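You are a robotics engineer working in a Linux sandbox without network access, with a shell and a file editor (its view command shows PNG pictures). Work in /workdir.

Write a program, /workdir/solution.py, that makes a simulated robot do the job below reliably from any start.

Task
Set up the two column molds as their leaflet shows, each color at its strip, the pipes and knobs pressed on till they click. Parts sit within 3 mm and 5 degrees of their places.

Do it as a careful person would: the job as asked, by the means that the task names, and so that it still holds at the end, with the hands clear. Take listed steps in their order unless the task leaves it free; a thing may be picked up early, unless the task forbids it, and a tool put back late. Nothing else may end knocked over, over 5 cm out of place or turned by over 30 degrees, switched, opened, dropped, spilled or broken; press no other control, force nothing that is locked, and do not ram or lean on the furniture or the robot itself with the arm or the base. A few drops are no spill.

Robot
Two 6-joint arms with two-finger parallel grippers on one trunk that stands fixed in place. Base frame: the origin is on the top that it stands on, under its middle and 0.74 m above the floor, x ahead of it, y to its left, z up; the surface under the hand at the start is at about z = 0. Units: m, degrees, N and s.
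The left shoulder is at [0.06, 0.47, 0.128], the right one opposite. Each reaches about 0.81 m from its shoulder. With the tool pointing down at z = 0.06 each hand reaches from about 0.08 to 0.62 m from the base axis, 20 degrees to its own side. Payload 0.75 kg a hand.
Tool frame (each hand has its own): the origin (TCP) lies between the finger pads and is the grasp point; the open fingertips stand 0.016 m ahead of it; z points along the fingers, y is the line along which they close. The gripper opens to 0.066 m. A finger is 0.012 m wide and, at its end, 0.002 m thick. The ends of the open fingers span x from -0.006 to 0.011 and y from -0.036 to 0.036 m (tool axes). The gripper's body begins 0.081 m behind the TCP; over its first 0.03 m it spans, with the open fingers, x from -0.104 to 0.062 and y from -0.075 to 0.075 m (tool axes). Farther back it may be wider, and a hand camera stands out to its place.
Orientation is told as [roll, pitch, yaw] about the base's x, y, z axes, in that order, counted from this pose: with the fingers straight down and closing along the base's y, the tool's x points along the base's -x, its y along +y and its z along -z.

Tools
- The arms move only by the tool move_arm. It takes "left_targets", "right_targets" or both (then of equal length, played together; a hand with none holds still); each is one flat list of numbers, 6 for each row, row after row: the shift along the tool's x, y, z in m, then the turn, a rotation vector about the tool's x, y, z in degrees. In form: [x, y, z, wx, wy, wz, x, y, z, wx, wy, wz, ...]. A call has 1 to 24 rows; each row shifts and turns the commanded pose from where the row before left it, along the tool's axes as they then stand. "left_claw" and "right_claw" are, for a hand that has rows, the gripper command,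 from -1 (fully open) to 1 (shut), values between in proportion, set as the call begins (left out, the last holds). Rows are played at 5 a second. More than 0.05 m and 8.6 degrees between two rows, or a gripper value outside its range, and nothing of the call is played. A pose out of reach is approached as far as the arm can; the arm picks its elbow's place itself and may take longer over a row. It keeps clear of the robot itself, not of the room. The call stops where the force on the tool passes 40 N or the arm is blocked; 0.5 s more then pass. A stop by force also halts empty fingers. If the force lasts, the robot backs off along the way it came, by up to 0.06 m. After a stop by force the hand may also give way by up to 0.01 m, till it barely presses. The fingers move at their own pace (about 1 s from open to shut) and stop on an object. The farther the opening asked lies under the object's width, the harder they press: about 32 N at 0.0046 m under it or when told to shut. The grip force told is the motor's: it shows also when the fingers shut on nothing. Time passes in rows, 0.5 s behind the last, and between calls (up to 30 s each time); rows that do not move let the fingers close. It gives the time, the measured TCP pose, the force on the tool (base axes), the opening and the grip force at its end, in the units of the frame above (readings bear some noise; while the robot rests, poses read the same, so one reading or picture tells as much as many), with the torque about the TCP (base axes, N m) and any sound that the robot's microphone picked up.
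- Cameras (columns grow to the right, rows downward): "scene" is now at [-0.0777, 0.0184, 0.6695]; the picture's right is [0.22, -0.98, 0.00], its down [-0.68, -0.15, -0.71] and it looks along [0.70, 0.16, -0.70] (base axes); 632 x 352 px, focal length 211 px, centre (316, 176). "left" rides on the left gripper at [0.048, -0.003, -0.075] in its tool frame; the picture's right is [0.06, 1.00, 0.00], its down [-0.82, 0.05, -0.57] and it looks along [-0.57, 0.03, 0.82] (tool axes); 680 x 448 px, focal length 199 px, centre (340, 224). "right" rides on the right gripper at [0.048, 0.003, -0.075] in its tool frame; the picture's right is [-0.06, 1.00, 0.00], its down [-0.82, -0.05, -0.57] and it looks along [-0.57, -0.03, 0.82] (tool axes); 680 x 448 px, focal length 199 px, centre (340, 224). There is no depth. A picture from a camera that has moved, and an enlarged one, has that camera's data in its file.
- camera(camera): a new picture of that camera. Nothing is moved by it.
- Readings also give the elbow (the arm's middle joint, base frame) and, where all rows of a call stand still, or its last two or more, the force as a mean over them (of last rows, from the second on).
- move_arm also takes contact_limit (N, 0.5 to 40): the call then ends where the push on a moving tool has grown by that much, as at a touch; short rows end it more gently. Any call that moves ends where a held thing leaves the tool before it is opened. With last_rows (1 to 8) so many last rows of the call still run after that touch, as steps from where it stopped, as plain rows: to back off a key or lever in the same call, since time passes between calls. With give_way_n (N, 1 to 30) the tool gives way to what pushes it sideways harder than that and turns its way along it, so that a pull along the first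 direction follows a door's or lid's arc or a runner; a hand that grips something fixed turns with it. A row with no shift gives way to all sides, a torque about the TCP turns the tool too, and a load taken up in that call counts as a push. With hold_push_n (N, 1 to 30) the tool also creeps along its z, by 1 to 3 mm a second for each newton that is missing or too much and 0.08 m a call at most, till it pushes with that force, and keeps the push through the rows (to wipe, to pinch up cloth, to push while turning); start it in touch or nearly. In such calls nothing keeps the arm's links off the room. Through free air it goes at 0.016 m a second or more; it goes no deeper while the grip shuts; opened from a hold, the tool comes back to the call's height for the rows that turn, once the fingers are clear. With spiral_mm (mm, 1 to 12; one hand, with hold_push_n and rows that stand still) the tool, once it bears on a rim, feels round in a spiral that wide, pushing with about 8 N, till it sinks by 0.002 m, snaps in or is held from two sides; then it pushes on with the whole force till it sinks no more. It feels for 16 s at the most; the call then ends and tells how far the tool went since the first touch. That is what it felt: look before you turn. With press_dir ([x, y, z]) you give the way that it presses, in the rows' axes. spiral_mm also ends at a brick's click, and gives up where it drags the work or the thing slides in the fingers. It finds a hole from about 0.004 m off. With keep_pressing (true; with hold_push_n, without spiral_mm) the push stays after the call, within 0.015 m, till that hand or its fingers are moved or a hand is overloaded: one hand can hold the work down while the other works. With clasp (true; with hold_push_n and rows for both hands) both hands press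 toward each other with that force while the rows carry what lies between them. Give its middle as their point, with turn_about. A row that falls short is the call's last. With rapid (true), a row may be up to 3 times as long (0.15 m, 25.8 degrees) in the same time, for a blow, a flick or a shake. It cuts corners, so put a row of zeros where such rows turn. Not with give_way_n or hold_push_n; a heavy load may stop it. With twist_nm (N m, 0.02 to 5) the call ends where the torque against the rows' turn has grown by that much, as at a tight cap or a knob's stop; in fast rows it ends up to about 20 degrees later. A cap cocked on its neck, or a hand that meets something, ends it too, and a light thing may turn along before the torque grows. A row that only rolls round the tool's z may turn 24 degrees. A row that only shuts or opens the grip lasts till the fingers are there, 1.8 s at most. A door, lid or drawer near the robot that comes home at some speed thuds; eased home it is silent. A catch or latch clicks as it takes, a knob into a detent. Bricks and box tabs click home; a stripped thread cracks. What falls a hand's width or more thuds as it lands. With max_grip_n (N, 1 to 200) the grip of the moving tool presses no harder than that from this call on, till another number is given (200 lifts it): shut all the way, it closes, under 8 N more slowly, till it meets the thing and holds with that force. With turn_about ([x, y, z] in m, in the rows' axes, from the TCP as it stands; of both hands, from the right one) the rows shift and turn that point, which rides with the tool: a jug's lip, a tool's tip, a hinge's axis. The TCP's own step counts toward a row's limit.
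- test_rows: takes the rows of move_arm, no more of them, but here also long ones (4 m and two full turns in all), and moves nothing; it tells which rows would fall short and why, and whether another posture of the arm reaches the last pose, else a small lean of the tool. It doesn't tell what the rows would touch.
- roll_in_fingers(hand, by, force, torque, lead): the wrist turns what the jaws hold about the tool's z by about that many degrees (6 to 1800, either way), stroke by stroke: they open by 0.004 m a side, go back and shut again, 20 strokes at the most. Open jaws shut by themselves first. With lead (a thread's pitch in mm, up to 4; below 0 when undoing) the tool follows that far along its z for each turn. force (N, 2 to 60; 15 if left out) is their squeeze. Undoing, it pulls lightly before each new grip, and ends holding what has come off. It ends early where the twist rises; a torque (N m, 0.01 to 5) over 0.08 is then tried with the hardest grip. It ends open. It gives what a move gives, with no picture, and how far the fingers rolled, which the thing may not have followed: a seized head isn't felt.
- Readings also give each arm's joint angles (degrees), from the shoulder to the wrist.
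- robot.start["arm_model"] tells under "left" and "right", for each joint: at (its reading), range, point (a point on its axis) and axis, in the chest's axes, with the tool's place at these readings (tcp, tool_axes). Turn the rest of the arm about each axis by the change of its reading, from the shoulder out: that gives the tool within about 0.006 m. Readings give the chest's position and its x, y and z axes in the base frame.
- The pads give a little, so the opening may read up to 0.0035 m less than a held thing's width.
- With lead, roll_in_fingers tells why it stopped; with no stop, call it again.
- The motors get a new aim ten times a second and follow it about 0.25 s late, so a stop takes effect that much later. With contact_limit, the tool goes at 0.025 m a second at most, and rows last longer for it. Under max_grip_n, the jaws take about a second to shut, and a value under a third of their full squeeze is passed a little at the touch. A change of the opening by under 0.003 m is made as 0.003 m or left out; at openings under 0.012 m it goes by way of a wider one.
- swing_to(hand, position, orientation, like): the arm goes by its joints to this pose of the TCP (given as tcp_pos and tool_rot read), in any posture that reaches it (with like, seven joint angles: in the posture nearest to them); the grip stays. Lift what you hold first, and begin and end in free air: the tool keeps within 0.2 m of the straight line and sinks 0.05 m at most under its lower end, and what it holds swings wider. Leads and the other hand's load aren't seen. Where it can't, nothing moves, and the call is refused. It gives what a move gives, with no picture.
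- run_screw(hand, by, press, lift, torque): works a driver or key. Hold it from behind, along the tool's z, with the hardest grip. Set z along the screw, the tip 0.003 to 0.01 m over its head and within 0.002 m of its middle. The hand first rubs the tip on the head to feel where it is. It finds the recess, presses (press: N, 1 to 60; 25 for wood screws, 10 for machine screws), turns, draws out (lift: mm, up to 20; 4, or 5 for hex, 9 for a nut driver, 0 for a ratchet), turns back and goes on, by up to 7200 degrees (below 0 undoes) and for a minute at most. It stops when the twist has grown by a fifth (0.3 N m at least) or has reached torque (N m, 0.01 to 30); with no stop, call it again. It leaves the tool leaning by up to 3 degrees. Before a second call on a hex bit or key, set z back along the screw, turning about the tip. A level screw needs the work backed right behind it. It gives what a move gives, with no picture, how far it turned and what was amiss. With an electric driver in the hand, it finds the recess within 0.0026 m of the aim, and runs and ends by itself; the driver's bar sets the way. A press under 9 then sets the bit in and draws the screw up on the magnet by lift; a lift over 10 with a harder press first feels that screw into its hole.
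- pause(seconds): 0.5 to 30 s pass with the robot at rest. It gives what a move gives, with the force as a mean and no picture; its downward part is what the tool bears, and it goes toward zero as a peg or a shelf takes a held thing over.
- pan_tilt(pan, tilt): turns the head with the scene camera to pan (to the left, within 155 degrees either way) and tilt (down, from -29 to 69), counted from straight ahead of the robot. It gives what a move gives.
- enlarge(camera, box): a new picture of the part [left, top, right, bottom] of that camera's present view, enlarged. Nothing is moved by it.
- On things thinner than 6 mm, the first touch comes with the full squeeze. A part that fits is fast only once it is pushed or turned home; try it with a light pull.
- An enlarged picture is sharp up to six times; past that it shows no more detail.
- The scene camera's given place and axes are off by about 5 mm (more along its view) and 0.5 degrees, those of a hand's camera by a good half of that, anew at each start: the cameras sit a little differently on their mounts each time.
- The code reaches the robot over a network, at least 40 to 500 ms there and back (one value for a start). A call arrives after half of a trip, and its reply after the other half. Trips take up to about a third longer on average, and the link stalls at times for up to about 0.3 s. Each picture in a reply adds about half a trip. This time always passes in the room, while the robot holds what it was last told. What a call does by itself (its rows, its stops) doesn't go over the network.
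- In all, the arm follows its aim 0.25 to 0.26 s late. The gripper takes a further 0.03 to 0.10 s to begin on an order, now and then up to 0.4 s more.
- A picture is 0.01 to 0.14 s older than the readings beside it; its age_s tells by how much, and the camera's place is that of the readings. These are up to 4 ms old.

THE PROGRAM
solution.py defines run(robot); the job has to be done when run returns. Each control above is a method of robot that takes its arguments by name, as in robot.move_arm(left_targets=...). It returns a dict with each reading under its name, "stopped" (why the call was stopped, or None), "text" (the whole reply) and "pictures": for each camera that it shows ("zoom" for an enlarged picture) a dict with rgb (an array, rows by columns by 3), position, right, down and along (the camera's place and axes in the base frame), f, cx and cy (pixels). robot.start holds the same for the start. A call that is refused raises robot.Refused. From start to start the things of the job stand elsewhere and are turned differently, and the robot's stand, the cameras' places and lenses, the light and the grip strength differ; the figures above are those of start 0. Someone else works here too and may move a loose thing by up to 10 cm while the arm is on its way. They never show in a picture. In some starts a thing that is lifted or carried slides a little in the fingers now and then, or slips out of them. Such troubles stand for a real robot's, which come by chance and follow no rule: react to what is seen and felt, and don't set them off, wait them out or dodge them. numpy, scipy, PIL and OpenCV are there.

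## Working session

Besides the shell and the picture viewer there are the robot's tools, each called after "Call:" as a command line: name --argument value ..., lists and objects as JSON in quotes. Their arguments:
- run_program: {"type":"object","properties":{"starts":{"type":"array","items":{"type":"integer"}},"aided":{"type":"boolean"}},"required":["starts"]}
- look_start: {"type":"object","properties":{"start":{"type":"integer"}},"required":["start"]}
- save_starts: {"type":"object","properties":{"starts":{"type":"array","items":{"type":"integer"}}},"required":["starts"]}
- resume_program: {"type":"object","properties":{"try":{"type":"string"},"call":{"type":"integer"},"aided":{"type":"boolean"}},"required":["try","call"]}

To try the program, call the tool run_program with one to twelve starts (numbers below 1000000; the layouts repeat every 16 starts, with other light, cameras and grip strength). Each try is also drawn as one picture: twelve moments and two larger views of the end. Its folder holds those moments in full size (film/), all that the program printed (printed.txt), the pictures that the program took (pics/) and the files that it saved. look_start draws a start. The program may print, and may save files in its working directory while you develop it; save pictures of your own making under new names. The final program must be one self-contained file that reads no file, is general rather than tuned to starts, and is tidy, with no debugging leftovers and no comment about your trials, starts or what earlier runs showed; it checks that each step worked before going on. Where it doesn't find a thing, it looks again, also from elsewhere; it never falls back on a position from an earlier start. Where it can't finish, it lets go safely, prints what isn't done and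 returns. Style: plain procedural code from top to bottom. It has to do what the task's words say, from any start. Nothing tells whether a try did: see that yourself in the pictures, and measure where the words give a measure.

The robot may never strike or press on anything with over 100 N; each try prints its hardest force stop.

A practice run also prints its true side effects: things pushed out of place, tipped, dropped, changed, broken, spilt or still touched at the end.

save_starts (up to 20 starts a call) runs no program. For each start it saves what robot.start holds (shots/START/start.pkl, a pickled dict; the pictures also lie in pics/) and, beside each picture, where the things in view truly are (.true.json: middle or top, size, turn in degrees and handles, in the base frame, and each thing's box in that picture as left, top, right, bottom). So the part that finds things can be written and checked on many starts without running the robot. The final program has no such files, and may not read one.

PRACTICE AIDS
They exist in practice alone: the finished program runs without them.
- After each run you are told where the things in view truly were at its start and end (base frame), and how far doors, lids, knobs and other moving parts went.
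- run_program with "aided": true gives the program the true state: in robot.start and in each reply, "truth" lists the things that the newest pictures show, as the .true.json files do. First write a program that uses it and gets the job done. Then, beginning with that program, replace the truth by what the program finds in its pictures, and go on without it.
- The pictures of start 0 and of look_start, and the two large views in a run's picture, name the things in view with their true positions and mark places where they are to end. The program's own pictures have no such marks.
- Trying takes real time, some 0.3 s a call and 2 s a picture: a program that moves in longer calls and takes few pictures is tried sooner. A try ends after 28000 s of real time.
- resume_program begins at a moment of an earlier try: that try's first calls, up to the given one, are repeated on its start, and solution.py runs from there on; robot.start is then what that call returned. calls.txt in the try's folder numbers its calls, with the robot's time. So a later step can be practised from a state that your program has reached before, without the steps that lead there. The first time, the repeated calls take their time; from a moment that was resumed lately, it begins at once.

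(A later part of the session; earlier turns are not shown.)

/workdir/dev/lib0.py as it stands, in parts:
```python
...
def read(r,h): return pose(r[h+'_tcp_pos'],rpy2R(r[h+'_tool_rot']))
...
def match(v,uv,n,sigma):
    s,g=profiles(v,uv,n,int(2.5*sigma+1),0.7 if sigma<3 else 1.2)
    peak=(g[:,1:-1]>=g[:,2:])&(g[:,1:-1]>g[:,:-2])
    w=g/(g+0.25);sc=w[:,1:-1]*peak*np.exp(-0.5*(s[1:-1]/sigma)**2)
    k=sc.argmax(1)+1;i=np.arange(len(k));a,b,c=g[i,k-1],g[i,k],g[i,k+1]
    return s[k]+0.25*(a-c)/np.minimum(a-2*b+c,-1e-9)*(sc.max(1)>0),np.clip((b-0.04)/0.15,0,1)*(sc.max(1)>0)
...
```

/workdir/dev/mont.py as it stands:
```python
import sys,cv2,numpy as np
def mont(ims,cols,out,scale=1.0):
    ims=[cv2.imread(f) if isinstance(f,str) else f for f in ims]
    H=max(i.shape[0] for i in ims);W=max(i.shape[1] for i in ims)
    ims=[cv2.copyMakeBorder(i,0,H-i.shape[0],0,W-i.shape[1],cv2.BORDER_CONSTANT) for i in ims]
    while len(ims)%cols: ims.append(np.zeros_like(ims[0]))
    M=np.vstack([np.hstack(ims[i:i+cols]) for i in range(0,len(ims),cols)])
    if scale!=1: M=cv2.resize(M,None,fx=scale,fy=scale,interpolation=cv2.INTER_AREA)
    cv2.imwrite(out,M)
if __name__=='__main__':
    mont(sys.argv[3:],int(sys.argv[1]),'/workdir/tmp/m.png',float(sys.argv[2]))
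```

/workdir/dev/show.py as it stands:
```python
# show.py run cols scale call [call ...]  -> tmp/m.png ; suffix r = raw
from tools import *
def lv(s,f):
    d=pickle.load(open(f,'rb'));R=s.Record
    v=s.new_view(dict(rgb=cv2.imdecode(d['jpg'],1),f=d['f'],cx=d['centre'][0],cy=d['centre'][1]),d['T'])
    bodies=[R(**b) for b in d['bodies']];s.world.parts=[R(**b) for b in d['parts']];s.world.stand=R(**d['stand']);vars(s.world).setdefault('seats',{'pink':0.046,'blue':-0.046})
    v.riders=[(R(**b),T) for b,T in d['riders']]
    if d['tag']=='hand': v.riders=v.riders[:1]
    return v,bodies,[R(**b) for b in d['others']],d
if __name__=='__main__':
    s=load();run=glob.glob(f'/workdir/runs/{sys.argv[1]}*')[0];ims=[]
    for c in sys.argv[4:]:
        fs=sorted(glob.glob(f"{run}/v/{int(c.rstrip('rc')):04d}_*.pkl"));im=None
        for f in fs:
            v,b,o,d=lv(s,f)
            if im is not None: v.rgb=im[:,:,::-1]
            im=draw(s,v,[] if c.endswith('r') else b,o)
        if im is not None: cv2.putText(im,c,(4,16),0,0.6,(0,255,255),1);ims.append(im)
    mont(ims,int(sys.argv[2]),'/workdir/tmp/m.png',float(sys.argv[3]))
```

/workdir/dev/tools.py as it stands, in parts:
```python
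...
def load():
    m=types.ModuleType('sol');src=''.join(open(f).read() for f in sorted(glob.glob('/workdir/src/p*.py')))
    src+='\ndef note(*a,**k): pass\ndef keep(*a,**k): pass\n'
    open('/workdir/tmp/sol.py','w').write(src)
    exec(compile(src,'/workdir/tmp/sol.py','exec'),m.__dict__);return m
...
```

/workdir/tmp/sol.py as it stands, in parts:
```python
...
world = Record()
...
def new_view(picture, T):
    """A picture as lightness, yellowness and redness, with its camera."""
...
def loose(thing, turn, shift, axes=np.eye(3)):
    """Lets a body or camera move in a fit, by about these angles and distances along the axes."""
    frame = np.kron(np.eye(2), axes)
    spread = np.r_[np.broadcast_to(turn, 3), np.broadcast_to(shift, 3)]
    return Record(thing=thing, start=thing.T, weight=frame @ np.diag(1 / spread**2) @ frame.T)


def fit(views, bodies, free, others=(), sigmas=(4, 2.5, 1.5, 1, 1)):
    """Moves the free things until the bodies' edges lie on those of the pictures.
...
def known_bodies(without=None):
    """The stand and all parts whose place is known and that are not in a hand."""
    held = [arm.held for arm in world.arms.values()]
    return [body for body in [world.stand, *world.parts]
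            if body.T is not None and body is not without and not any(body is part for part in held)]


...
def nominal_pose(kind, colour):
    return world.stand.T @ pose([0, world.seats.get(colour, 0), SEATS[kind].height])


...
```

```bash
cd /workdir; cat src/p3*.py
```

```text
# ---------------------------------------------------------------- shapes


def new_body(kind, T, colour=None, opening=0.0):
    return Record(kind=kind, T=T, colour=colour, opening=opening, placed=False, fell=False, delivered=False, refuted=[])


def line(start, end, step):
    """Points along a straight edge, each followed by the edge's direction."""
    start, end = np.array(start, float), np.array(end, float)
    count = int(np.clip(length(end - start) / step, 2, 100))
    return np.c_[start + np.outer((np.arange(count) + 0.5) / count, end - start), np.tile(unit(end - start), (count, 1))]


def ring(radius, z, step, y=0.0):
    a = np.linspace(0, 2 * np.pi, int(np.clip(2 * np.pi * radius / step, 16, 160)), endpoint=False)
    return np.c_[radius * np.cos(a), y + radius * np.sin(a), z + 0 * a, -np.sin(a), np.cos(a), 0 * a]


def rectangle(x0, x1, y0, y1, z, step):
    corners = [(x0, y0, z), (x1, y0, z), (x1, y1, z), (x0, y1, z)]
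    return np.vstack([line(corners[i - 1], corners[i], step) for i in range(4)])


def flanks(radius, z0, z1, eye, step):
    """The two sides of a cylinder as seen from eye."""
    distance = length(eye[:2])
    if distance < 1.05 * radius:
        return np.zeros((0, 6))
    angles = np.arctan2(eye[1], eye[0]) + np.array([1, -1]) * np.arccos(radius / distance)
    return np.vstack([line([x, y, z0], [x, y, z1], step) for x, y in radius * np.c_[np.cos(angles), np.sin(angles)]])


def rounded_end(radius, top, rounding, eye, step):
    """The outline of a cylinder's rounded upper edge as seen from eye."""
    edge = ring(radius - rounding, top - rounding, step)
    outward, sight = unit(edge[:, :3] * [1, 1, 0]), unit(eye - edge[:, :3])
    normal = unit(outward * sight[:, 2:] - UP * (outward * sight).sum(1, keepdims=True))
    edge[:, :3] += rounding * normal
    return edge[(normal[:, 2] > 0) & (sight[:, 2] > 0)]


def box_corners(low, high):
    return np.array(list(product(*zip(low, high))))


def on_both_fingers(points, opening):
    return [(points + [0, opening / 2, 0]) * [1, side, 1] for side in (-1, 1)]


def outline(body, eye, step):
    """The edges of a body that may show from eye, in the body's frame."""
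    if body.kind == "stand":
        edges = [rectangle(-STAND_HALF_WIDTH, STAND_HALF_WIDTH, -STAND_HALF_LENGTH, STAND_HALF_LENGTH, z, step)
                 for z in (STAND_HEIGHT, PLINTH_HEIGHT)]
        for y in (-SEAT_OFFSET, SEAT_OFFSET):
            edges.append(rectangle(STRIP_NEAR, STRIP_FAR, y - STRIP_HALF_LENGTH, y + STRIP_HALF_LENGTH, STAND_HEIGHT, step))
            if not any(part.placed and world.seats.get(part.seat) == y for part in world.parts):
                edges.append(ring(RECESS_RADIUS, STAND_HEIGHT, step, y))
    elif body.kind == "cup":
        edges = [ring(CUP_RADIUS, CUP_HEIGHT, step), ring(CUP_BORE, CUP_HEIGHT - CUP_CHAMFER, step), ring(CUP_RADIUS, 0, step),
                 flanks(CUP_RADIUS, 0, CUP_HEIGHT, eye, step)]
    elif body.kind == "pipe":
        edges = [flanks(PIPE_RADIUS, 0, PIPE_LENGTH, eye, step)]
        for z, outward in ((0, -1), (PIPE_LENGTH, 1)):
            rim = ring(PIPE_RADIUS, z - outward * PIPE_CHAMFER, step)
            facing = (eye[2] - z) * outward > 0
            edges += [rim, ring(PIPE_BORE, z, step)] if facing else [rim[rim[:, :2] @ eye[:2] > PIPE_RADIUS**2]]
    elif body.kind == "screen":
        bare = PIPE_LENGTH if body.placed else 0.014
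        edges = [flanks(ROD_RADIUS, bare, ROD_LENGTH - ROD_TAPER, eye, step * (1 if body.placed else 2)), ring(ROD_TIP_RADIUS, ROD_LENGTH, step / 2)]
        if not body.placed:
            edges.append(ring(DISC_RADIUS, 0, step))
            edges[-1][(edges[-1][:, :2] @ eye[:2] < DISC_RADIUS**2) == (eye[2] > 0), 2] = DISC_HEIGHT
    elif body.kind == "bar":
        edges = [rectangle(-BAR_HALF_WIDTH, BAR_HALF_WIDTH, -BAR_HALF_LENGTH, BAR_HALF_LENGTH, z, step) for z in (LUG_HEIGHT, BAR_HEIGHT)]
        for y in (-SEAT_OFFSET, SEAT_OFFSET):
            edges.append(ring(HOLE_RADIUS, BAR_HEIGHT * (eye[2] > 0), step / 2, y))
            if lean(body.T) > 45 * DEG:
                edges.append(rectangle(-LUG_HALF_WIDTH, LUG_HALF_WIDTH, y - LUG_HALF_LENGTH, y + LUG_HALF_LENGTH, 0, step))
    elif body.kind == "knob":
        edges = [ring(KNOB_RADIUS, 0, step), ring(ROD_RADIUS, 0, step), flanks(KNOB_RADIUS, 0, KNOB_HEIGHT - KNOB_ROUNDING, eye, step),
                 rounded_end(KNOB_RADIUS, KNOB_HEIGHT, KNOB_ROUNDING, eye, step)]
    else:
        edges = [line(corner[a], corner[a] + share * (corner[b] - corner[a]), step)
                 for corner in on_both_fingers(FINGER, body.opening) for a, b, share in ((0, 1, 1), (0, 4, 0.7), (3, 7, 0.55))]
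    return np.vstack(edges)


@lru_cache(maxsize=64)
def opaque_parts(kind, opening):
    """What of a body blocks the view: convex solids as planes, and tubes as (bore, radius, foot, top)."""
    spare = box_corners([-0.001, 0, 0], [0.001, 0.001, 0.001])
    solids, tubes = {
        "stand": ([box_corners([-STAND_HALF_WIDTH, -STAND_HALF_LENGTH, 0], [STAND_HALF_WIDTH, STAND_HALF_LENGTH, STAND_HEIGHT])], []),
        "cup": ([], [(CUP_BORE, CUP_RADIUS, 0, CUP_HEIGHT - CUP_CHAMFER / 2), (0, CUP_RADIUS, 0, CUP_FLOOR)]),
        "pipe": ([], []),
        "screen": ([], [(0, DISC_RADIUS, 0, DISC_HEIGHT), (0, ROD_RADIUS, 0, ROD_LENGTH - ROD_TAPER)]),
        "bar": ([box_corners([-BAR_HALF_WIDTH, -BAR_HALF_LENGTH, LUG_HEIGHT], [BAR_HALF_WIDTH, BAR_HALF_LENGTH, BAR_HEIGHT])], []),
        "knob": ([], [(0, KNOB_RADIUS, 0, KNOB_HEIGHT - KNOB_ROUNDING)]),
        "fingers": ([*on_both_fingers((FINGER[:, None] + spare).reshape(-1, 3), opening),
                     *on_both_fingers(box_corners(*FINGER_CARRIAGE), opening), box_corners(*FINGER_RAIL)], []),
    }[kind]
    return [np.unique(ConvexHull(corners).equations.round(6), axis=0) for corners in solids], tubes


def cylinder_span(starts, ways, radius):
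    """From where to where rays run inside an endless cylinder about z."""
    a, b = (ways[:, :2] ** 2).sum(1) + 1e-12, (starts[:, :2] * ways[:, :2]).sum(1)
    half = np.sqrt(np.maximum(b * b - a * ((starts[:, :2] ** 2).sum(1) - radius**2), 0))
    return (-b - half) / a, (-b + half) / a


def hidden(points, eye, bodies):
    """Which points lie behind one of the bodies."""
    blocked, skin = np.zeros(len(points), bool), 0.00025
    for body in bodies:
        starts = carry(inverse(body.T), points)
        ways = carry(inverse(body.T), eye) - starts + 1e-9
        solids, tubes = opaque_parts(body.kind, round(body.opening, 4))
        for planes in solids:
            rate = ways @ planes[:, :3].T
            at = -(planes[:, 3] + skin + starts @ planes[:, :3].T) / rate
            blocked |= np.where(rate < 0, at, 0).max(1, initial=0) < np.where(rate > 0, at, 1).min(1, initial=1)
        for bore, radius, foot, top in tubes:
            ends = np.sort([(foot + skin - starts[:, 2]) / ways[:, 2], (top - skin - starts[:, 2]) / ways[:, 2]], 0)
            enter, leave = cylinder_span(starts, ways, radius - skin)
            enter, leave = np.maximum(np.maximum(enter, ends[0]), 0), np.minimum(np.minimum(leave, ends[1]), 1)
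            bore_enter, bore_leave = cylinder_span(starts, ways, bore + skin if bore else 0)
            blocked |= (leave > enter) & ~((bore_enter <= enter) & (bore_leave >= leave))
    return blocked


# ---------------------------------------------------------------- pictures and edge fitting


def camera_pose(picture):
    u, _, vt = np.linalg.svd(np.c_[picture["right"], picture["down"], picture["along"]])
    return pose(picture["position"], u @ vt)


def new_view(picture, T):
    """A picture as lightness, yellowness and redness, with its camera."""
    red, green, blue = np.moveaxis(np.log(picture["rgb"].astype(np.float32) + 10), 2, 0)
    return Record(T=T, f=picture["f"], centre=np.array([picture["cx"], picture["cy"]]), size=np.array(red.shape[::-1]),
                  tones=np.dstack([(red + green + blue) / 3, (red + green) / 2 - blue, red - green]), blurred={}, riders=[]
                  , rgb=picture["rgb"]  #D
                  )


def project(view, points):
    seen = (np.asarray(points) - view.T[:3, 3]) @ view.T[:3, :3]
    return view.centre + view.f * seen[..., :2] / np.maximum(seen[..., 2:], 1e-4)


def in_frame(view, pixels):
    return np.all((pixels > 2) & (pixels < view.size - 2), -1)


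def blurred(view, sigma):
    if sigma not in view.blurred:
        view.blurred[sigma] = cv2.GaussianBlur(view.tones, (0, 0), sigma)
    return view.blurred[sigma]


def blockers(view, bodies):
    """The bodies together with those that ride with the view's camera."""
    return list(bodies) + [Record(**{**vars(body), "T": view.T @ T}) for body, T in view.riders
                           if not any(body is other for other in bodies)]


def visible_edges(view, body, bodies):
    """Edge points of a body that show in the view: in the body's frame, as pixels, and their normals there."""
    eye = carry(inverse(body.T), view.T[:3, 3])
    edges = outline(body, eye, 4 * length(eye) / view.f)
    points = carry(body.T, edges[:, :3])
    pixels = project(view, points)
    shown = in_frame(view, pixels) & (points[:, 2] > -0.002)
    if body.kind != "fingers":
        shown[shown] = ~hidden(points[shown], view.T[:3, 3], blockers(view, bodies))
    along = unit(project(view, points + 1e-4 * edges[:, 3:] @ body.T[:3, :3].T) - pixels)
    return edges[shown, :3], pixels[shown], along[shown, ::-1] * [1, -1]


def nearest_edges(view, pixels, normals, sigma):
    """How far along each normal the likeliest edge of the picture lies, and how clear it is."""
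    blur, reach = 0.7 if sigma < 3 else 1.2, int(2.5 * sigma + 2)
    offsets = np.arange(-reach, reach + 0.1, 0.5)
    grid = (pixels[:, None] + offsets[:, None] * normals[:, None] - 0.5).astype(np.float32)
    tones = cv2.remap(blurred(view, blur), grid[..., 0], grid[..., 1], cv2.INTER_LINEAR, borderMode=cv2.BORDER_REPLICATE)
    slope = length((tones[:, 2:] - tones[:, :-2]) * [1, 1.3, 1.3]) * (blur + 0.7) * 2.5
    before, at, after = slope[:, :-2], slope[:, 1:-1], slope[:, 2:]
    score = ((at >= after) & (at > before)) * at / (at + 0.25) * np.exp(-0.5 * (offsets[2:-2] / sigma) ** 2)
    best, found = (np.arange(len(score)), score.argmax(1)), score.max(1) > 0
    fine = 0.25 * (before - after)[best] / np.minimum((before - 2 * at + after)[best], -1e-9)
    return (offsets[2:-2][best[1]] + fine) * found, np.clip((at[best] - 0.04) / 0.15, 0, 1) * found


def loose(thing, turn, shift, axes=np.eye(3)):
    """Lets a body or camera move in a fit, by about these angles and distances along the axes."""
    frame = np.kron(np.eye(2), axes)
    spread = np.r_[np.broadcast_to(turn, 3), np.broadcast_to(shift, 3)]
    return Record(thing=thing, start=thing.T, weight=frame @ np.diag(1 / spread**2) @ frame.T)


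def fit(views, bodies, free, others=(), sigmas=(4, 2.5, 1.5, 1, 1)):
    """Moves the free things until the bodies' edges lie on those of the pictures.

    Each body is told how many of its edge points showed and what share of them found an edge.
    Returns the information matrix of the free things' twists.
    """
    slots = {id(entry.thing): slice(6 * i, 6 * i + 6) for i, entry in enumerate(free)}
    for sigma in sigmas:
        matches = []
        for view in views:
            for body in bodies:
                points, pixels, normals = visible_edges(view, body, [*bodies, *others])
                if len(points) >= 5:
                    offsets, clarity = nearest_edges(view, pixels, normals, sigma)
                    matches.append(Record(view=view, body=body, points=points, normals=normals, clarity=clarity,
                                          pixels=pixels + offsets[:, None] * normals))
        for tolerance in sigma * np.array([1, 0.6, 0.4]):
            A, b = np.zeros((6 * len(free), 6 * len(free))), np.zeros(6 * len(free))
            for entry in free:
                slot = slots[id(entry.thing)]
                A[slot, slot] += entry.weight
                b[slot] -= entry.weight @ twist_between(entry.start, entry.thing.T)
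            for match in matches:
                view, points = match.view, carry(match.body.T, match.points)
                match.misses = ((match.pixels - project(view, points)) * match.normals).sum(1)
                seen = carry(inverse(view.T), points)
                match.near = np.abs(match.misses) < np.clip(0.0006 * view.f / seen[:, 2], 1, 2)
                gain = np.c_[match.normals, -(match.normals * seen[:, :2]).sum(1) / seen[:, 2]]
                gain = gain * (view.f / seen[:, 2:]) @ view.T[:3, :3].T
                J = np.zeros((len(points), len(b)))
                for thing, sign in ((match.body, 1), (view, -1)):
                    if id(thing) in slots:
                        J[:, slots[id(thing)]] = sign * np.c_[np.cross(points - thing.T[:3, 3], gain), gain]
                weights = match.clarity / (1 + (match.misses / tolerance) ** 2) / sigma**2
                A += J.T @ (J * weights[:, None])
                b += J.T @ (weights * match.misses)
            step = np.linalg.solve(A, b)
            for entry in free:
                entry.thing.T = nudged(entry.thing.T, step[slots[id(entry.thing)]])
    for body in bodies:
        hits = [match.near & (match.clarity > 0.15) for match in matches if match.body is body]
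        body.shown = sum(map(len, hits))
        body.support = np.concatenate(hits).mean() if hits else 0.0
    return A


def gradient_moments(view):
    if not hasattr(view, "moments"):
        dx, dy = (cv2.Sobel(blurred(view, 1.0), -1, *order) / 8 for order in ((1, 0), (0, 1)))
        view.moments = [moment.sum(2) for moment in (dx * dx, dx * dy, dy * dy)]
    return view.moments


def edge_likeness(xx, xy, yy, a, b):
    """From 0 to 1, how much these gradient moments look like an edge with the normal (a, b)."""
    return (a * a * xx + 2 * a * b * xy + b * b * yy) ** 2 / ((xx + yy + 0.0002) * (xx + yy + 1e-6))


def edge_scores(view, body, poses, others=()):
    """For each of many poses near the body's own, about how many of its edge points would lie on an edge."""
    points, _, normals = visible_edges(view, body, [body, *others])
    moments = sample(view, np.dstack(gradient_moments(view)), carry(poses, points))
    return edge_likeness(*np.moveaxis(moments, -1, 0), *normals.T).sum(-1)


def best_shift(view, bodies, reach, others=()):
    """The shift in pixels that best lays the bodies' edges on the picture's, and how well it does."""
    moments = [np.pad(moment, reach) for moment in gradient_moments(view)]
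    total, count = np.zeros((2 * reach + 1, 2 * reach + 1), np.float32), 20
    for body in bodies:
        _, pixels, normals = visible_edges(view, body, [*bodies, *others])
        count += len(pixels)
        for (u, v), normal in zip(pixels.astype(int), normals):
            total += edge_likeness(*(moment[v:v + len(total), u:u + len(total)] for moment in moments), *normal)
    _, best, _, place = cv2.minMaxLoc(cv2.GaussianBlur(total, (0, 0), 1))
    return (np.array(place) - reach) * (best > 0), best / count


def turn_view_onto(view, bodies, turn, shift, others):
    """Turns a camera that may be off by about this angle and distance so that the bodies' edges come close to the picture's."""
    start, trials = view.T, []
    sight = bodies[0].T[:3, 3] - start[:3, 3]
    reach = min(int((3 * turn + 2 * shift / length(sight)) * view.f) + 1, 60)
    for roll in np.linspace(-2.5 * turn, 2.5 * turn, 9) if turn > DEG else [0]:
        view.T = nudged(start, np.r_[roll * unit(sight), 0, 0, 0])
        pixels, score = best_shift(view, bodies, reach, others)
        ray = np.r_[(project(view, bodies[0].T[:3, 3]) - view.centre) / view.f, 1]
        swing = np.cross(unit(ray + np.r_[pixels / view.f, 0]), unit(ray))
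        trials.append((score, nudged(view.T, np.r_[view.T[:3, :3] @ swing, 0, 0, 0])))
    view.T = max(trials, key=lambda trial: trial[0])[1]
```

```bash
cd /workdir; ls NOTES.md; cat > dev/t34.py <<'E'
import glob,re,sys,collections,numpy as np
V=lambda t:[np.array(x.split(),float) for x in re.findall(r'\[(.*?)\]',t)]
kind=sys.argv[1];rows=[]
for f in sorted(glob.glob('/workdir/runs/0[123][0189]_*/log.txt')):
    if int(f[14:17])<18 or f[14:17]=='021':continue
    cur=None
    for l in open(f):
        m=re.match(r'\d+ plan (\w+) (\w+) (\w+) (\S+) (\S+) (\w+)',l)
        if m: cur=dict(col=m[2],arm=m[3],tilt=float(m[4]),run=f[14:-8].replace('start',''),d=np.zeros(3),r=np.zeros(3),n=0) if m[6]=='True' and m[1]==kind else None
        if not cur: continue
        if re.match(r'\d+ +steer',l): cur['n']+=1; cur['steer']=V(l); cur['c']=int(l.split()[0])
        if ' sight ' in l: cur['n']=0; cur['sight']=re.findall(r'\((\w+) (\d+) (\S+?)\)',l); cur['ds']=V(l)[1]
        if ' in hand ' in l and cur['n']==0: cur['d']+=V(l)[1]; cur['r']+=V(l)[0]; cur['last']=V(l)[1]
        if ' in hand ' in l and cur['n']>0: cur['post']=V(l)
        if re.match(r'\d+ (no )?entry',l):
            cur['ok']='no entry' not in l; cur['e']=V(l); cur['calls']=int(l.split()[0])-cur['c']; rows.append(cur); cur=None
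np.set_printoptions(precision=1,suppress=True,linewidth=200)
if len(sys.argv)>2:
  for c in sorted(rows,key=lambda c:c['tilt']):
    if abs(c['tilt'])>10: print(c['run'],c['arm'][0],c['col'][0],int(c['tilt']),'OK ' if c['ok'] else 'MISS',c['calls'],'d',c['d'],'st',c['steer'][1],'e',c['e'][1 if c['ok'] else 0],c['e'][-1][2],'stand',c['sight'][0][1],'post',c.get('post',[0,0])[1])
for lo,hi in((-10,10),(-16,-10),(-40,-16),(10,50)):
    s=[c for c in rows if lo<=c['tilt']<hi]
    if s: print(lo,hi,len(s),'d',np.mean([c['d'] for c in s],0),np.std([c['d'] for c in s],0),collections.Counter((c['ok'],c['calls']) for c in s))
E
python3 dev/t34.py screen 1
```

```text
NOTES.md
018_7 r b -30 OK  1 d [ 4.3  0.  -2.3] st [-0.3 -0.2] e [-3.2 -4.7 -2.5] -2.5 stand 65 post [-0.4 -2.7  0.8]
020_9 r b -30 MISS 2 d [-0.1 -0.2 -1.6] st [ 0.1 -0.9] e [0.5 4.8 0.6] 7.8 stand 71 post [-1.  -1.1  0.3]
028_23 r b -30 OK  2 d [ 1.6  0.2 -0.9] st [-0.3  0.7] e [-1.4 -0.2 -7.7] -3.2 stand 68 post [-0.  -0.2  0.3]
031_105 r b -30 OK  2 d [-0.2  0.8 -1.9] st [-0.1  0.3] e [ 0.4  0.3 -5.9] -0.5 stand 80 post [-0.4  0.3  0.7]
019_4 l b -22 OK  2 d [ 0.1 -0.  -0.2] st [ 0.3 -0. ] e [-0.7  0.1 -9. ] -2.1 stand 34 post [-0.1 -0.1 -0.4]
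019_6 l b -22 MISS 2 d [ 0.1  0.  -0.8] st [ 0.5 -0.5] e [ 1.  -1.7 -1.8] 0.9 stand 52 post [-0.9 -0.9 -0.6]
028_22 l b -22 MISS 2 d [-0.1  0.  -0.4] st [-0.1 -0.9] e [ 0.5  2.4 -1. ] 6.7 stand 72 post [ 1.9  0.6 -0.5]
028_4 l b -22 MISS 2 d [ 0.2  0.1 -1.7] st [ 0.1 -0.4] e [ 0.8  0.1 -2.5] 2.6 stand 83 post [-4.3 -0.5 -1.9]
029_25 r b -22 OK  2 d [ 0.  -0.3 -1.2] st [-0.7 -0.6] e [  2.3   1.  -11.5] -2.6 stand 97 post [-0.5 -0.1  1.8]
030_25 r b -22 OK  2 d [-0.   0.2 -0.9] st [ 0.4 -1.1] e [-0.1  1.4 -5.7] -0.1 stand 138 post [-0.5 -0.  -0.1]
031_100 l b -22 MISS 2 d [ 0.1  0.  -1. ] st [-0.  -0.3] e [ 0.3  2.5 -0.6] 4.0 stand 113 post [-2.7 -0.1 -1.3]
031_102 l b -22 OK  2 d [ 0.  -0.2 -3. ] st [ 0.7 -0.9] e [-0.2  1.8 -7.1] -2.4 stand 111 post [-0.4 -0.2  0.9]
018_1 l b -15 OK  1 d [ 0.3 -0.1 -0.6] st [-0.3 -0.3] e [-3.6  4.6 -2.7] -2.7 stand 54 post [0.6 0.6 3.6]
019_3 l b -15 OK  2 d [0.1 0.2 0. ] st [-0.2 -0.2] e [ 0.4  0.2 -2.8] 0.1 stand 55 post [-0.1  0.1 -0.8]
020_10 l b -15 OK  2 d [ 0.  -0.  -0.4] st [ 0.8 -0.5] e [ 0.1  0.2 -7. ] -2.3 stand 65 post [-0.2 -0.1 -0.5]
020_13 l b -15 OK  2 d [ 0.2 -0.1 -0.1] st [-0.4  0.1] e [ 0.9 -1.7 -4.7] -0.1 stand 56 post [-0.1 -0.1 -1.1]
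020_15 l b -15 OK  2 d [ 0.1 -0.   0.7] st [ 0.8 -0.3] e [-0.1 -0.4 -5.7] -0.3 stand 66 post [-0.3 -0.1 -0.2]
028_17 l b -15 OK  2 d [ 0.3  0.  -1.4] st [ 0.6 -0.4] e [ 0.1  0.2 -5.3] -2.0 stand 67 post [-0.6 -0.  -0.1]
028_26 l b -15 OK  3 d [ 0.1 -0.  -0.4] st [0.6 0.4] e [-6.6  1.5 -2.5] 8.9 stand 71 post [ 7.9  0.3 -2.6]
028_31 l b -15 MISS 2 d [0.3 0.1 0.3] st [-0.2  0.3] e [ 4.5 -1.3 -0.8] 5.8 stand 66 post [-2.3 -0.5 -1.2]
029_19 l b -15 OK  3 d [ 0.3 -0.1 -0.7] st [-0.5  0.2] e [ 1.1  1.  -3.2] 2.7 stand 74 post [ 0.1  1.3 -0.6]
029_29 l b -15 OK  2 d [ 0.1 -0.2 -0.1] st [-0.6 -0.1] e [ 3.3  0.1 -9.8] 0.4 stand 69 post [-1.2 -0.2  0.5]
030_16 l b -15 OK  2 d [ 0.2  0.1 -1.5] st [-0.1 -1. ] e [-0.6  1.3 -8. ] -3.0 stand 90 post [-0.9 -0.1  0.3]
030_19 l b -15 MISS 2 d [ 0.2 -0.4 -1.3] st [-0.2  0.5] e [-1.9  0.8 -0. ] 5.4 stand 86 post [-3.2  0.  -0. ]
030_29 l b -15 OK  2 d [ 0.1 -0.3 -0.3] st [-0.1  0.4] e [ 0.2  0.3 -9.7] -2.2 stand 79 post [-0.8 -0.1 -0.4]
031_101 l b -15 OK  2 d [ 0.1  0.3 -0.5] st [-0.7 -0.3] e [ 1.2  0.1 -7.1] 2.7 stand 79 post [ 0.   0.1 -0.7]
031_106 l b -15 OK  3 d [ 0.2  0.1 -0.6] st [-0.5 -0.1] e [-0.1  1.3 -7.5] -4.0 stand 76 post [-0.8 -0.2 -0.3]
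031_107 l b -15 MISS 2 d [ 0.1  0.  -0.1] st [0.7 0.2] e [ 0.7 -3.1  1.3] 8.6 stand 80 post [-0.4  0.2  1. ]
031_96 l b -15 OK  2 d [ 0.2 -0.3  0.2] st [-0.3  0.1] e [-0.9  1.3 -7.7] -3.5 stand 78 post [-0.9 -0.6 -1.6]
031_97 l b -15 OK  2 d [0.3 0.  0. ] st [-0.3 -0.6] e [-0.4  0.5 -4.1] 1.9 stand 78 post [-0.8 -0.  -0.7]
031_98 l b -15 OK  2 d [ 0.2 -0.  -0.7] st [0.4 0.4] e [-0.7 -0.6 -4.3] -0.1 stand 89 post [-0.3  0.2 -0.3]
031_99 l b -15 OK  2 d [-0.  0.  0.] st [0.7 0.7] e [-0.3  0.4 -5.9] -0.7 stand 84 post [-0.8  0.   0.2]
029_24 l b 37 MISS 2 d [-0.3  0.  -0.2] st [ 0.5 -0.4] e [ 7.2 -2.1  2.7] 13.2 stand 53 post [ 0.3 -0.1  0.6]
030_24 l b 37 OK  2 d [ 0.2 -0.  -0.1] st [0.8 0.3] e [ 0.7  0.1 -4.7] 0.4 stand 53 post [-0.  -0.1 -0. ]
031_103 r b 37 OK  2 d [ 0.7 -0.5 -0.8] st [-0.3 -0.3] e [-1.5  0.6 -3.3] 2.3 stand 52 post [ 0.   0.4 -0.3]
031_104 l b 37 MISS 2 d [ 0.8 -0.3 -2.3] st [ 0.6 -0.5] e [ 4.9 -0.6  2. ] 11.9 stand 58 post [ 0.5 -0.4 -0.3]
-10 10 57 d [ 0.6 -0.1 -2.2] [0.3 0.2 1.3] Counter({(True, 2): 55, (True, 1): 2})
-16 -10 20 d [ 0.2 -0.  -0.4] [0.1 0.2 0.6] Counter({(True, 2): 13, (True, 3): 3, (False, 2): 3, (True, 1): 1})
-40 -16 12 d [ 0.5  0.1 -1.3] [1.2 0.3 0.8] Counter({(True, 2): 6, (False, 2): 5, (True, 1): 1})
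10 50 4 d [ 0.4 -0.2 -0.8] [0.4 0.2 0.9] Counter({(False, 2): 2, (True, 2): 2})
```

```bash
cd /workdir; for a in "031_start97 146 162" "031_start102 155 170" "029_start19 320 338" "031_start105 192 204"; do set -- $a; echo "== $a"; awk -v a=$2 -v b=$3 '$1>=a && $1<=b' runs/$1/log.txt | grep -v "calibrated\|  travel" | cut -c1-150; done; python3 dev/t34.py pipe
```

```text
== 031_start97 146 162
146 sight [0.072 0.223 -0.005] [0.5 -0.0 -1.5] ((stand 125 0.85) (cup 104 0.84) (cup 18 0.89))
146 in hand pipe [-0.006 -0.530 0.009] [-0.223 -0.018 -0.451] (0.89 0.84) 189 0.049
146   steer [-1.3 -0.5 0.1] [2.2 -2.6] 6.74
147   steer [-1.0 -0.2 -0.2] [0.5 -1.2] 4.22
148   steer [-0.9 -0.0 -0.1] [-0.1 -1.1] 4.50
149   steer [-0.71 0.23 -0.00] [-0.552 -0.348] 3.29
150   steer [-0.304 0.458 0.184] [-0.9 0.1] 3.95
152 in hand pipe [-0.003 -0.003 -0.010] [0.009 0.021 0.102] (0.87 0.82) 175 0.049
152 entry pipe 0 [0.512 0.048 -0.377] [0.0 1.2 -4.1] [-3.6 2.9 2.5]
153   glide [0.531 -0.406 0.457] [3.7 2.0 -2.7]
155 lowered [-6.2 -3.4 4.9] [0.2 -1.7 9.5]
156   press 5 [-0.5 0.9 -0.6] [-6.3 -3.2 3.5] [-4.3 0.1 9.2] False
157   press 10 [-0.37 0.68 -0.80] [-6.0 -2.8 2.9] [1.8 -2.9 16.7] False
158 HEARD heard: snap
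158   press 15 [0.272 0.342 -0.515] [-2.7 0.2 -5.6] [1.4 -3.6 15.2] True
161   glide [-0.271 -0.240 0.059] [0.1 -1.2 0.7]
162 sight [0.083 0.038 -0.089] [0.5 -0.3 1.7] ((stand 200 0.84) (pipe 158 0.627) (cup 113 0.91) (cup 70 0.97))
162 placed pipe blue [-1.4 -0.1 0.0] 0.010 0.627
162 ==== STEP (pipe pink) clock 213.70 real 229
== 031_start102 155 170
155   glide [-0.088 0.087 0.167] [-0.61 -0.40 -0.54]
156 sight [0.103 -0.060 0.157] [-0.3 -0.2 -1.2] ((stand 120 0.83) (cup 15 0.667) (cup 101 0.93))
156 in hand pipe [-0.018 0.012 -0.126] [0.011 0.176 0.011] (0.94 0.89) 186 0.049
156   steer [-0.84 -0.73 -0.03] [-0.4 -1.5] 8.31
157   steer [-0.456 -0.472 0.008] [0.4 -1.2] 4.43
158   steer [-0.101 0.018 -0.114] [-0.69 0.75] 2.53
159   steer [-0.187 -0.099 0.095] [0.69 -0.31] 5.59
161 in hand pipe [-0.000 0.144 0.006] [0.094 0.011 0.254] (0.91 0.86) 186 0.049
161 entry pipe 4 [0.35 0.82 -0.35] [-3.0 1.0 -3.0] [-6.4 3.9 2.7]
162   glide [-0.4 -1.0 -0.5] [0.5 -0.0 -8.9]
164 lowered [-1.6 -2.7 -4.9] [-3.8 0.5 6.0]
165   press 5 [-1.2 0.5 -0.0] [-1.5 -2.4 -5.3] [0.8 -0.5 9.7] False
167 sight [-0.110 0.176 -0.057] [0.450 -0.237 0.596] ((stand 114 0.89) (cup 0 0.00) (cup 122 0.72))
167 in hand pipe [-0.1 -1.7 -0.8] [1.8 0.7 -3.6] (0.667 0.81) 167 0.049
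168   press 5 [-0.482 -0.348 0.064] [0.0 -1.3 -1.3] [0.0 -1.5 7.7] False
169   press 10 [-0.554 -0.299 0.103] [0.1 -1.3 -1.5] [2.8 -2.4 15.3] False
170   press 15 [-0.299 0.203 -0.037] [-1.2 -0.5 -2.4] [2.6 -1.8 19.6] False
== 029_start19 320 338
320 sight [-0.017 -0.185 0.101] [0.3 -0.1 0.9] ((stand 133 0.83) (pipe 105 0.83) (cup 95 0.695) (cup 63 0.79))
320 in hand pipe [0.047 0.250 0.317] [0.245 -0.427 0.297] (0.83 0.672) 177 0.049
320   steer [-0.2 -1.1 -0.1] [0.594 0.367] 10.26
321   steer [0.03 -0.62 -0.14] [-0.15 0.77] 6.79
322   steer [0.163 -0.460 -0.033] [0.2 0.9] 3.85
323   steer [0.031 -0.247 0.270] [0.411 -0.207] 3.27
324   steer [0.027 -0.192 0.190] [-0.126 -0.384] 3.52
326 in hand pipe [0.07 -0.68 0.47] [-0.4 -0.6 -0.9] (0.76 0.71) 155 0.049
326 entry pipe 0 [0.160 -0.405 -0.361] [0.7 1.2 -4.1] [-2.0 1.8 4.3]
327   glide [0.9 0.1 -0.1] [-0.6 0.7 -8.2]
329 lowered [-10.3 -11.3 4.9] [-4.4 0.3 15.0]
330   press 5 [-0.7 1.2 -1.7] [-12.5 -10.6 -0.1] [-0.8 -5.3 6.2] False
331   press 10 [-0.1 0.8 -1.6] [-12.5 -9.6 -4.2] [-0.2 -5.9 8.3] False
332   press 15 [0.0 0.7 -1.4] [-12.4 -10.3 -7.3] [-1.7 -7.2 16.0] False
334 sight [0.130 -0.077 0.143] [1.0 -0.4 1.0] ((stand 151 0.83) (pipe 94 0.88) (cup 118 0.84) (cup 91 0.91))
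334 in hand pipe [0.0 -11.5 0.1] [2.3 -0.1 -13.8] (0.573 0.599) 187 0.048
335   press 5 [0.011 -0.004 -0.476] [-6.7 -5.9 1.8] [-1.4 -1.6 9.4] False
336   press 10 [-0.27 0.63 -0.56] [-7.9 -6.7 0.9] [-2.3 -4.9 14.3] False
337   press 15 [0.2 1.3 -0.3] [-8.4 -7.0 0.2] [0.2 -5.7 19.6] False
338   press 20 [0.2 1.3 -0.3] [-8.4 -7.0 0.0] [-0.7 -6.1 24.9] False
== 031_start105 192 204
192   glide [-0.196 0.081 0.118] [-0.8 -1.2 1.4]
193 sight [0.153 0.170 -0.180] [0.73 -0.53 0.44] ((stand 155 0.82) (pipe 110 0.71) (cup 56 0.86) (cup 100 0.85))
193 in hand pipe [-0.010 0.206 -0.072] [0.080 -0.029 -0.025] (0.94 0.89) 183 0.048
193   steer [-0.8 -1.4 0.3] [0.7 -2.2] 8.17
194   steer [-0.28 -0.71 0.57] [-0.66 0.40] 7.30
195   steer [-0.18 -0.14 0.80] [-1.4 0.4] 6.34
196   steer [-0.1 -0.4 1.0] [-0.083 -0.104] 5.81
198 in hand pipe [-0.036 0.478 -0.235] [0.3 0.6 1.2] (0.96 0.89) 180 0.048
198 entry pipe 0 [-0.1 1.5 -1.1] [-3.5 0.0 -5.2] [0.8 0.1 1.7]
199   glide [-0.044 -0.209 0.162] [-0.1 0.5 -0.9]
200 lowered [-0.83 -0.32 0.47] [-2.1 1.2 8.0]
201   press 5 [-0.4 1.1 0.3] [-0.9 -0.5 0.5] [2.8 -1.1 12.4] False
202   press 10 [-0.3 1.0 0.4] [-0.87 -0.60 0.20] [3.0 -1.6 16.5] False
203 HEARD heard: snap
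203   press 15 [-0.22 0.73 0.27] [-0.60 -0.51 -0.83] [2.4 -1.1 20.3] True
-40 -16 1 d [-0.2 -0.2 -0.2] [0. 0. 0.] Counter({(True, 3): 1})
10 50 1 d [ 2.1 -1.   3.1] [0. 0. 0.] Counter({(True, 3): 1})
```

```bash
cd /workdir; ls runs/031_start104/pics | sed -n '1,12p'; ls runs/031_start104/pics | wc -l; cat runs/031_start104/pics/$(ls runs/031_start104/pics | grep json | tail -1); cat dev/tools.py | head -50; cat dev/ed.py; cat dev/t29.py
```

```text
000_left.json
000_left.png
000_right.json
000_right.png
000_scene.json
000_scene.png
005_scene.json
005_scene.png
006_scene.json
006_scene.png
007_zoom.json
007_zoom.png
1032
{"position": [0.1606, -0.0457, 0.2251], "right": [0.3873, 0.7095, 0.5888], "down": [0.4427, -0.7033, 0.5562], "along": [0.8087, 0.0452, -0.5865], "f": 660.8, "cx": -215.6, "cy": 617.1, "age_s": 0.031}import sys,pickle,glob,cv2,numpy as np,types
sys.path.insert(0,'/workdir/dev')
from mont import mont
np.set_printoptions(precision=3,suppress=True,linewidth=200)
def load():
    m=types.ModuleType('sol');src=''.join(open(f).read() for f in sorted(glob.glob('/workdir/src/p*.py')))
    src+='\ndef note(*a,**k): pass\ndef keep(*a,**k): pass\n'
    open('/workdir/tmp/sol.py','w').write(src)
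    exec(compile(src,'/workdir/tmp/sol.py','exec'),m.__dict__);return m
def draw(s,v,bodies,others=(),k=1,crop=False,mask=False):
    im=cv2.resize(np.ascontiguousarray(v.rgb[:,:,::-1]),None,fx=k,fy=k,interpolation=cv2.INTER_CUBIC)
    U=[]
    for b in bodies:
        L,uv,n=s.visible_edges(v,b,[*bodies,*others]);U.append(uv)
        for u in uv: cv2.circle(im,tuple(map(int,((u*k-0.5)*16))),9,(0,255,0),-1,cv2.LINE_AA,4)
    if crop and len(np.vstack(U)):
        U=np.vstack(U)*k;a=np.maximum(U.min(0)-20,0).astype(int);b=(U.max(0)+20).astype(int);im=im[a[1]:b[1],a[0]:b[0]]
    return im
def shape_fit(s,groups,free,names,sigmas=(3,2,1.5,1,1,1,1)):
    """groups: list of (view,bodies,others)"""
    slot={id(f.thing):6*i for i,f in enumerate(free)};N0=6*len(free);N=N0+len(names)
    for sigma in sigmas:
        A=np.zeros((N,N));y=np.zeros(N);A[range(N0,N),range(N0,N)]=[1/(0.1 if 'ENING' in n else 0.002)**2 for n in names];rs=[]
        for f in free:
            k=slot[id(f.thing)];A[k:k+6,k:k+6]+=f.weight;y[k:k+6]-=f.weight@s.twist_between(f.start,f.thing.T)
        for v,bodies,others in groups:
            cam=getattr(v,'cam',v);v.T=cam.T
            for b in bodies:
                L,uv,n=s.visible_edges(v,b,[*bodies,*others])
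                if len(L)<5: continue
                r,w=s.nearest_edges(v,uv,n,sigma);P=s.carry(b.T,L);Q=s.carry(s.inverse(v.T),P)
                g=np.c_[n,-(n*Q[:,:2]).sum(1)/Q[:,2]]*(v.f/Q[:,2:])@v.T[:3,:3].T;J=np.zeros((len(P),N))
                for f,sg in((b,1),(cam,-1)):
                    if id(f) in slot: J[:,slot[id(f)]:slot[id(f)]+6]=sg*np.c_[np.cross(P-f.T[:3,3],g),g]
                e=s.carry(s.inverse(b.T),v.T[:3,3]);st=4*np.linalg.norm(e)/v.f
                E0=s.outline(b,e,st)[:,:3];idx=np.abs(E0[None]-L[:,None]).sum(2).argmin(1)
                for j,nm in enumerate(names):
                    s.__dict__[nm]+=1e-8;E1=s.outline(b,e,st)[:,:3];s.__dict__[nm]-=1e-8
                    if len(E1)==len(E0): J[:,N0+j]=(((E1-E0)[idx]/1e-8)@b.T[:3,:3].T*g).sum(1)
                W=w/(1+(r/(sigma*0.6))**2);A+=J.T@(J*W[:,None]);y+=J.T@(W*r);rs.append(np.abs(r[w>.3]))
        d=np.linalg.solve(A,y)
        for f in free: f.thing.T=s.nudged(f.thing.T,d[slot[id(f.thing)]:slot[id(f.thing)]+6])
        for j,nm in enumerate(names): s.__dict__[nm]+=d[N0+j]
    print('med',np.median(np.concatenate(rs)).round(3),{k:round(float(s.__dict__[k])*1000,2) for k in names})
import glob
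def sub(a,b,n=1):
    fs=[f for f in glob.glob('/workdir/src/p*.py') if a in open(f).read()]
    assert len(fs)==1,(fs,a)
    s=open(fs[0]).read(); assert n!=1 or s.count(a)==1,('many',a); open(fs[0],'w').write(s.replace(a,b))
def func(name,new):
    """replace top-level function"""
    import re
    for f in glob.glob('/workdir/src/p*.py'):
        s=open(f).read();m=re.search(r'^def %s\(.*?(?=^\n\n(?:def |@|# -)|\Z)'%name,s,re.S|re.M)
        if m:
            new=new.strip('\n')+'\n' if new.strip() else ''
            a,b=m.span()
            if not new: a-=2
            open(f,'w').write(s[:a]+new+s[b:]);return
    raise Exception(name)
from t27 import *
import sys
rng=np.random.default_rng(int(sys.argv[1]));kinds=sys.argv[2].split(',');N=int(sys.argv[3])
runs=sorted(glob.glob('/workdir/runs/028_*')+glob.glob('/workdir/runs/020_*'))
n=0
while n<N:
    r=rng.choice(runs);kind=rng.choice(kinds);col=None if kind=='bar' else rng.choice(['blue','pink'])
    try: w=pickle.load(open(f'{r}/cp_{kind}_{col}.pkl','rb'))[0]
    except Exception: continue
    vars(s.world).update(w,setbacks=0)
    if s.world.stand.T is None: continue
    for p in s.world.parts: vars(p).setdefault('refuted',[])
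    c=[p for p in s.world.parts if p.kind==kind and not p.placed and p.T is not None and p.colour in(col,'grey','tan')]
    if not c: continue
    x=c[0];s.world.part=x
    rests=s.rest_poses(kind);k=rng.integers(len(rests))
    if kind=='screen':k=1 if rng.random()<.8 else 0
    if kind=='bar' and k==1: continue
    for i in range(100):
        u=rng.random();place=(s.middle_of(x)*(1-u)+u*s.world.stand.T[:3,3]+rng.normal(size=3)*0.05)*[1,1,0]
        T=s.pose(place,s.spin(2,rng.random()*6.28))@rests[k];pts=s.carry(T,s.surface(kind))
        if min(s.distance_to(pts,s.known_bodies(x)).min(),s.distance_to_room(pts).min())>0.001:break
    x.T=T;n+=1
    print(r[-11:],kind,col,place[:2].round(3),round(s.lean(T)/DEG),'gap%.0f'%(1000*s.distance_to(pts,s.known_bodies(x)).min()),chain(x,kind,col),flush=True)
```

```bash
cd /workdir/dev; cat t27.py; cat > t35.py <<'E'
from tools import *
import json,re
from PIL import Image
s=load();out=[]
for r in sorted(glob.glob('/workdir/runs/031_*')+glob.glob('/workdir/runs/028_*')):
    L=open(r+'/log.txt').read().split('\n');row=[]
    for cp in ('pipe_blue','screen_blue','screen_pink','bar_None','knob_blue','knob_pink'):
        try: w,calls,_=pickle.load(open(f'{r}/cp_{cp}.pkl','rb'))
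        except Exception: continue
        n=next((int(l.split()[0]) for l in L if ' follow ' in l and int(l.split()[0])>calls),None)
        if n is None: continue
        vars(s.world).update(w)
        try: p=json.load(open(f'{r}/pics/{n:03d}_zoom.json'))
        except Exception: continue
        p['rgb']=np.array(Image.open(f'{r}/pics/{n:03d}_zoom.png').convert('RGB'))
        v=s.new_view(p,s.world.head_as_read@s.world.head_error)
        cups=[x for x in s.world.parts if x.placed and x.kind=='cup']
        for c in cups: c.T=s.nominal_pose('cup',c.seat)
        s.fit([v],cups,[s.loose(c,1e-3,[0.001,0.001,0.0003]) for c in cups],[b for b in s.known_bodies() if not any(b is c for c in cups)],sigmas=(2.5,1.5,1))
        row+=['%.2f'%c.support for c in cups]
    print(r[-12:],' '.join(row),cups[0].shown,flush=True)
E
python3 t35.py
```

```text
from show import *
import time
s=load();DEG=s.DEG
def state(run,c,cp):
    w=pickle.load(open(f'/workdir/runs/{run}/cp_{cp}.pkl','rb'))[0];vars(s.world).update(w)
    f=[f for f in sorted(glob.glob(f'/workdir/runs/{run}/v/*_overview.pkl')) if int(f.split('/')[-1][:4])>c][0]
    v,b,o,d=lv(s,f);s.map_surroundings(v,s.known_bodies()) if 0 else None
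def chain(part,kind,colour,verbose=True):
    s.world.part=part;goal,lift=s.nominal_pose(kind,colour),s.staging_height(kind,colour);out=[];t0=time.time()
    for i in range(4):
        p=s.plan_for(part,goal,lift)
        if p.cost==np.inf: out.append('FAIL%d'%len(s.ways_to_take(kind,part.T,True)));break
        out.append('%s tilt%.0f h%.0f c%.1f->%s'%(p.arm.side[0],np.arccos(-p.grasp[2,2])/DEG,s.carry(p.grasp,[s.PINCH_X,0,p.hold.depth])[2]*1000,p.cost,'GOAL' if p.goal is goal else '%.0f'%(s.lean(p.goal)/DEG)))
        if p.goal is goal: break
        part.T=s.level(p.goal) if kind=='bar' and s.lean(p.goal)<45*DEG else p.goal
    return ' | '.join(out)+'  %.0fs'%(time.time()-t0)
if __name__=='__main__':
  for r,c,kind,col in((16,220,'screen','blue'),(19,524,'screen','pink'),(24,261,'screen','pink'),(25,283,'screen','pink'),(28,211,'screen','blue'),(30,313,'screen','blue'),(29,440,'knob','pink')):
    state(f'029_start{r}',c,f'{kind}_{col}');x=[p for p in s.world.parts if p.kind==kind and p.colour==col][0]
    print(r,s.middle_of(x),round(s.lean(x.T)/DEG),chain(x,kind,col),flush=True)
/028_start11 0.15 0.18 0.00 0.03 0.00 0.03 0.89 0.80 0.10 0.19 31
/028_start17 0.12 0.18 0.92 0.89 171
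/028_start21 0.93 0.93 146
/028_start22 0.00 0.00 0.52 0.50 31
/028_start23 0.08 0.20 36
/028_start26 0.29 0.09 0.31 0.09 32
/028_start31  32
s/028_start4 0.06 0.09 0.94 0.95 139
031_start100 0.76 0.52 0.21 0.27 0.53 0.42 0.50 0.39 0.53 0.24 36
031_start101 0.09 0.33 0.42 0.26 40
031_start102 0.00 0.00 0.95 0.96 155
031_start103  155
031_start104 0.95 0.44 135
031_start105 0.09 0.15 0.20 0.30 41
031_start106 0.09 0.06 33
031_start107 0.95 0.97 180
/031_start96 0.97 0.90 0.38 0.42 37
/031_start97 0.29 0.12 0.03 0.09 36
/031_start98 0.03 0.00 0.95 0.98 0.90 0.84 40
/031_start99 0.22 0.45 32
```

```bash
cd /workdir/runs/031_start104; grep " follow " log.txt | cut -d' ' -f1 | tr '\n' ' '; sed -n '350,356p' calls.txt | cut -c1-150; ls pics | grep png | tail -30 | tr '\n' ' '; grep -c "" calls.txt
```

```text
42 74 105 140 184 209 220 239 242 253 286 353 393 428 438 450 462 471 485 494 503 518 527 536 557 566 575 635 643 652 690 699 708 741 751 760 797 806 820 829 838 884 894 903 350 456.4 s move_arm
351 456.6 s camera
352 456.8 s enlarge
353 456.9 s enlarge
354 458.5 s move_arm
355 460.3 s move_arm
356 460.4 s enlarge
945_zoom.png 946_zoom.png 948_scene.png 949_scene.png 950_zoom.png 951_zoom.png 952_zoom.png 953_zoom.png 954_zoom.png 955_zoom.png 956_zoom.png 958_left.png 959_zoom.png 960_zoom.png 961_zoom.png 962_zoom.png 965_left.png 966_zoom.png 969_right.png 970_zoom.png 971_zoom.png 972_zoom.png 976_left.png 977_zoom.png 978_zoom.png 979_zoom.png 983_left.png 984_zoom.png 988_right.png 989_zoom.png 941
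```

```bash
cd /workdir/dev; python3 - <<'E'
s=open('t35.py').read()
s=s.replace("""        try: p=json.load(open(f'{r}/pics/{n:03d}_zoom.json'))
        except Exception: continue
        p['rgb']=np.array(Image.open(f'{r}/pics/{n:03d}_zoom.png').convert('RGB'))
""","""        p=picture(r,n)
""").replace("from PIL import Image\n","")
open('t35.py','w').write(s)
open('tools.py','a').write('''def picture(r,n):
    import json,os
    from PIL import Image
    calls=[int(l.split()[0]) for l in open(r+'/calls.txt') if l.split()[0].isdigit() and l.split()[3] in('camera','enlarge')]
    fs=sorted((f for f in glob.glob(r+'/pics/*.json') if not os.path.basename(f).startswith('000') and 'true' not in f),key=lambda f:int(os.path.basename(f).split('_')[0]))
    f=fs[calls.index(n)];p=json.load(open(f));p['rgb']=np.array(Image.open(f[:-4]+'png').convert('RGB'));return p
''')
E
python3 t35.py
```

```text
/028_start11 0.99 0.99 0.95 0.92 0.94 0.91 0.94 0.95 0.92 0.93 0.91 0.92 156
/028_start17 0.99 0.99 0.95 0.94 0.91 0.91 0.93 0.90 0.92 0.89 0.93 0.90 171
/028_start21 0.98 0.99 0.93 0.92 0.93 0.90 0.91 0.91 0.88 0.92 0.91 0.89 139
/028_start22 0.99 0.99 0.93 0.97 0.93 0.94 0.91 0.92 0.88 0.91 0.88 0.92 160
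/028_start23 0.99 1.00 0.95 0.96 0.97 0.96 0.96 0.95 0.94 0.91 0.93 0.93 178
/028_start26 0.99 0.99 0.97 0.97 0.95 0.99 0.95 0.95 182
/028_start31 0.99 0.99 0.93 0.92 0.93 0.92 0.89 0.90 0.88 0.90 0.89 0.90 142
s/028_start4 0.99 0.99 0.92 0.96 0.93 0.95 0.94 0.93 0.94 0.92 0.91 0.91 140
031_start100 0.99 0.99 0.95 0.97 0.95 0.97 0.96 0.94 0.93 0.94 0.95 0.91 183
031_start101 0.99 0.98 0.95 0.95 0.93 0.95 0.94 0.95 0.91 0.91 0.90 0.90 145
031_start102 0.98 0.99 0.96 0.97 0.96 0.95 0.95 0.96 0.90 0.96 0.93 0.96 152
031_start103 0.99 0.99 0.96 0.98 0.95 0.97 0.92 0.96 0.95 0.95 0.94 0.97 187
031_start104 0.99 0.99 0.95 0.93 0.96 0.44 0.95 0.46 135
031_start105 0.99 0.99 0.96 0.95 0.92 0.96 0.93 0.93 0.91 0.93 0.91 0.92 181
031_start106 0.99 0.99 0.91 0.96 0.92 0.93 0.90 0.94 0.92 0.91 0.89 0.91 149
031_start107 0.99 0.99 0.96 0.97 0.95 0.97 0.97 0.96 0.93 0.94 0.95 0.97 178
/031_start96 0.99 0.99 0.94 0.96 0.93 0.93 0.93 0.94 0.90 0.93 0.90 0.89 162
/031_start97 0.99 0.99 0.98 0.95 0.95 0.96 0.97 0.95 0.95 0.95 0.95 0.92 177
/031_start98 0.99 0.99 0.97 0.98 0.95 0.98 0.94 0.95 0.92 0.94 0.94 0.93 180
/031_start99 0.99 0.99 0.96 0.96 0.93 0.95 0.93 0.94 0.93 0.91 0.93 0.91 149
```

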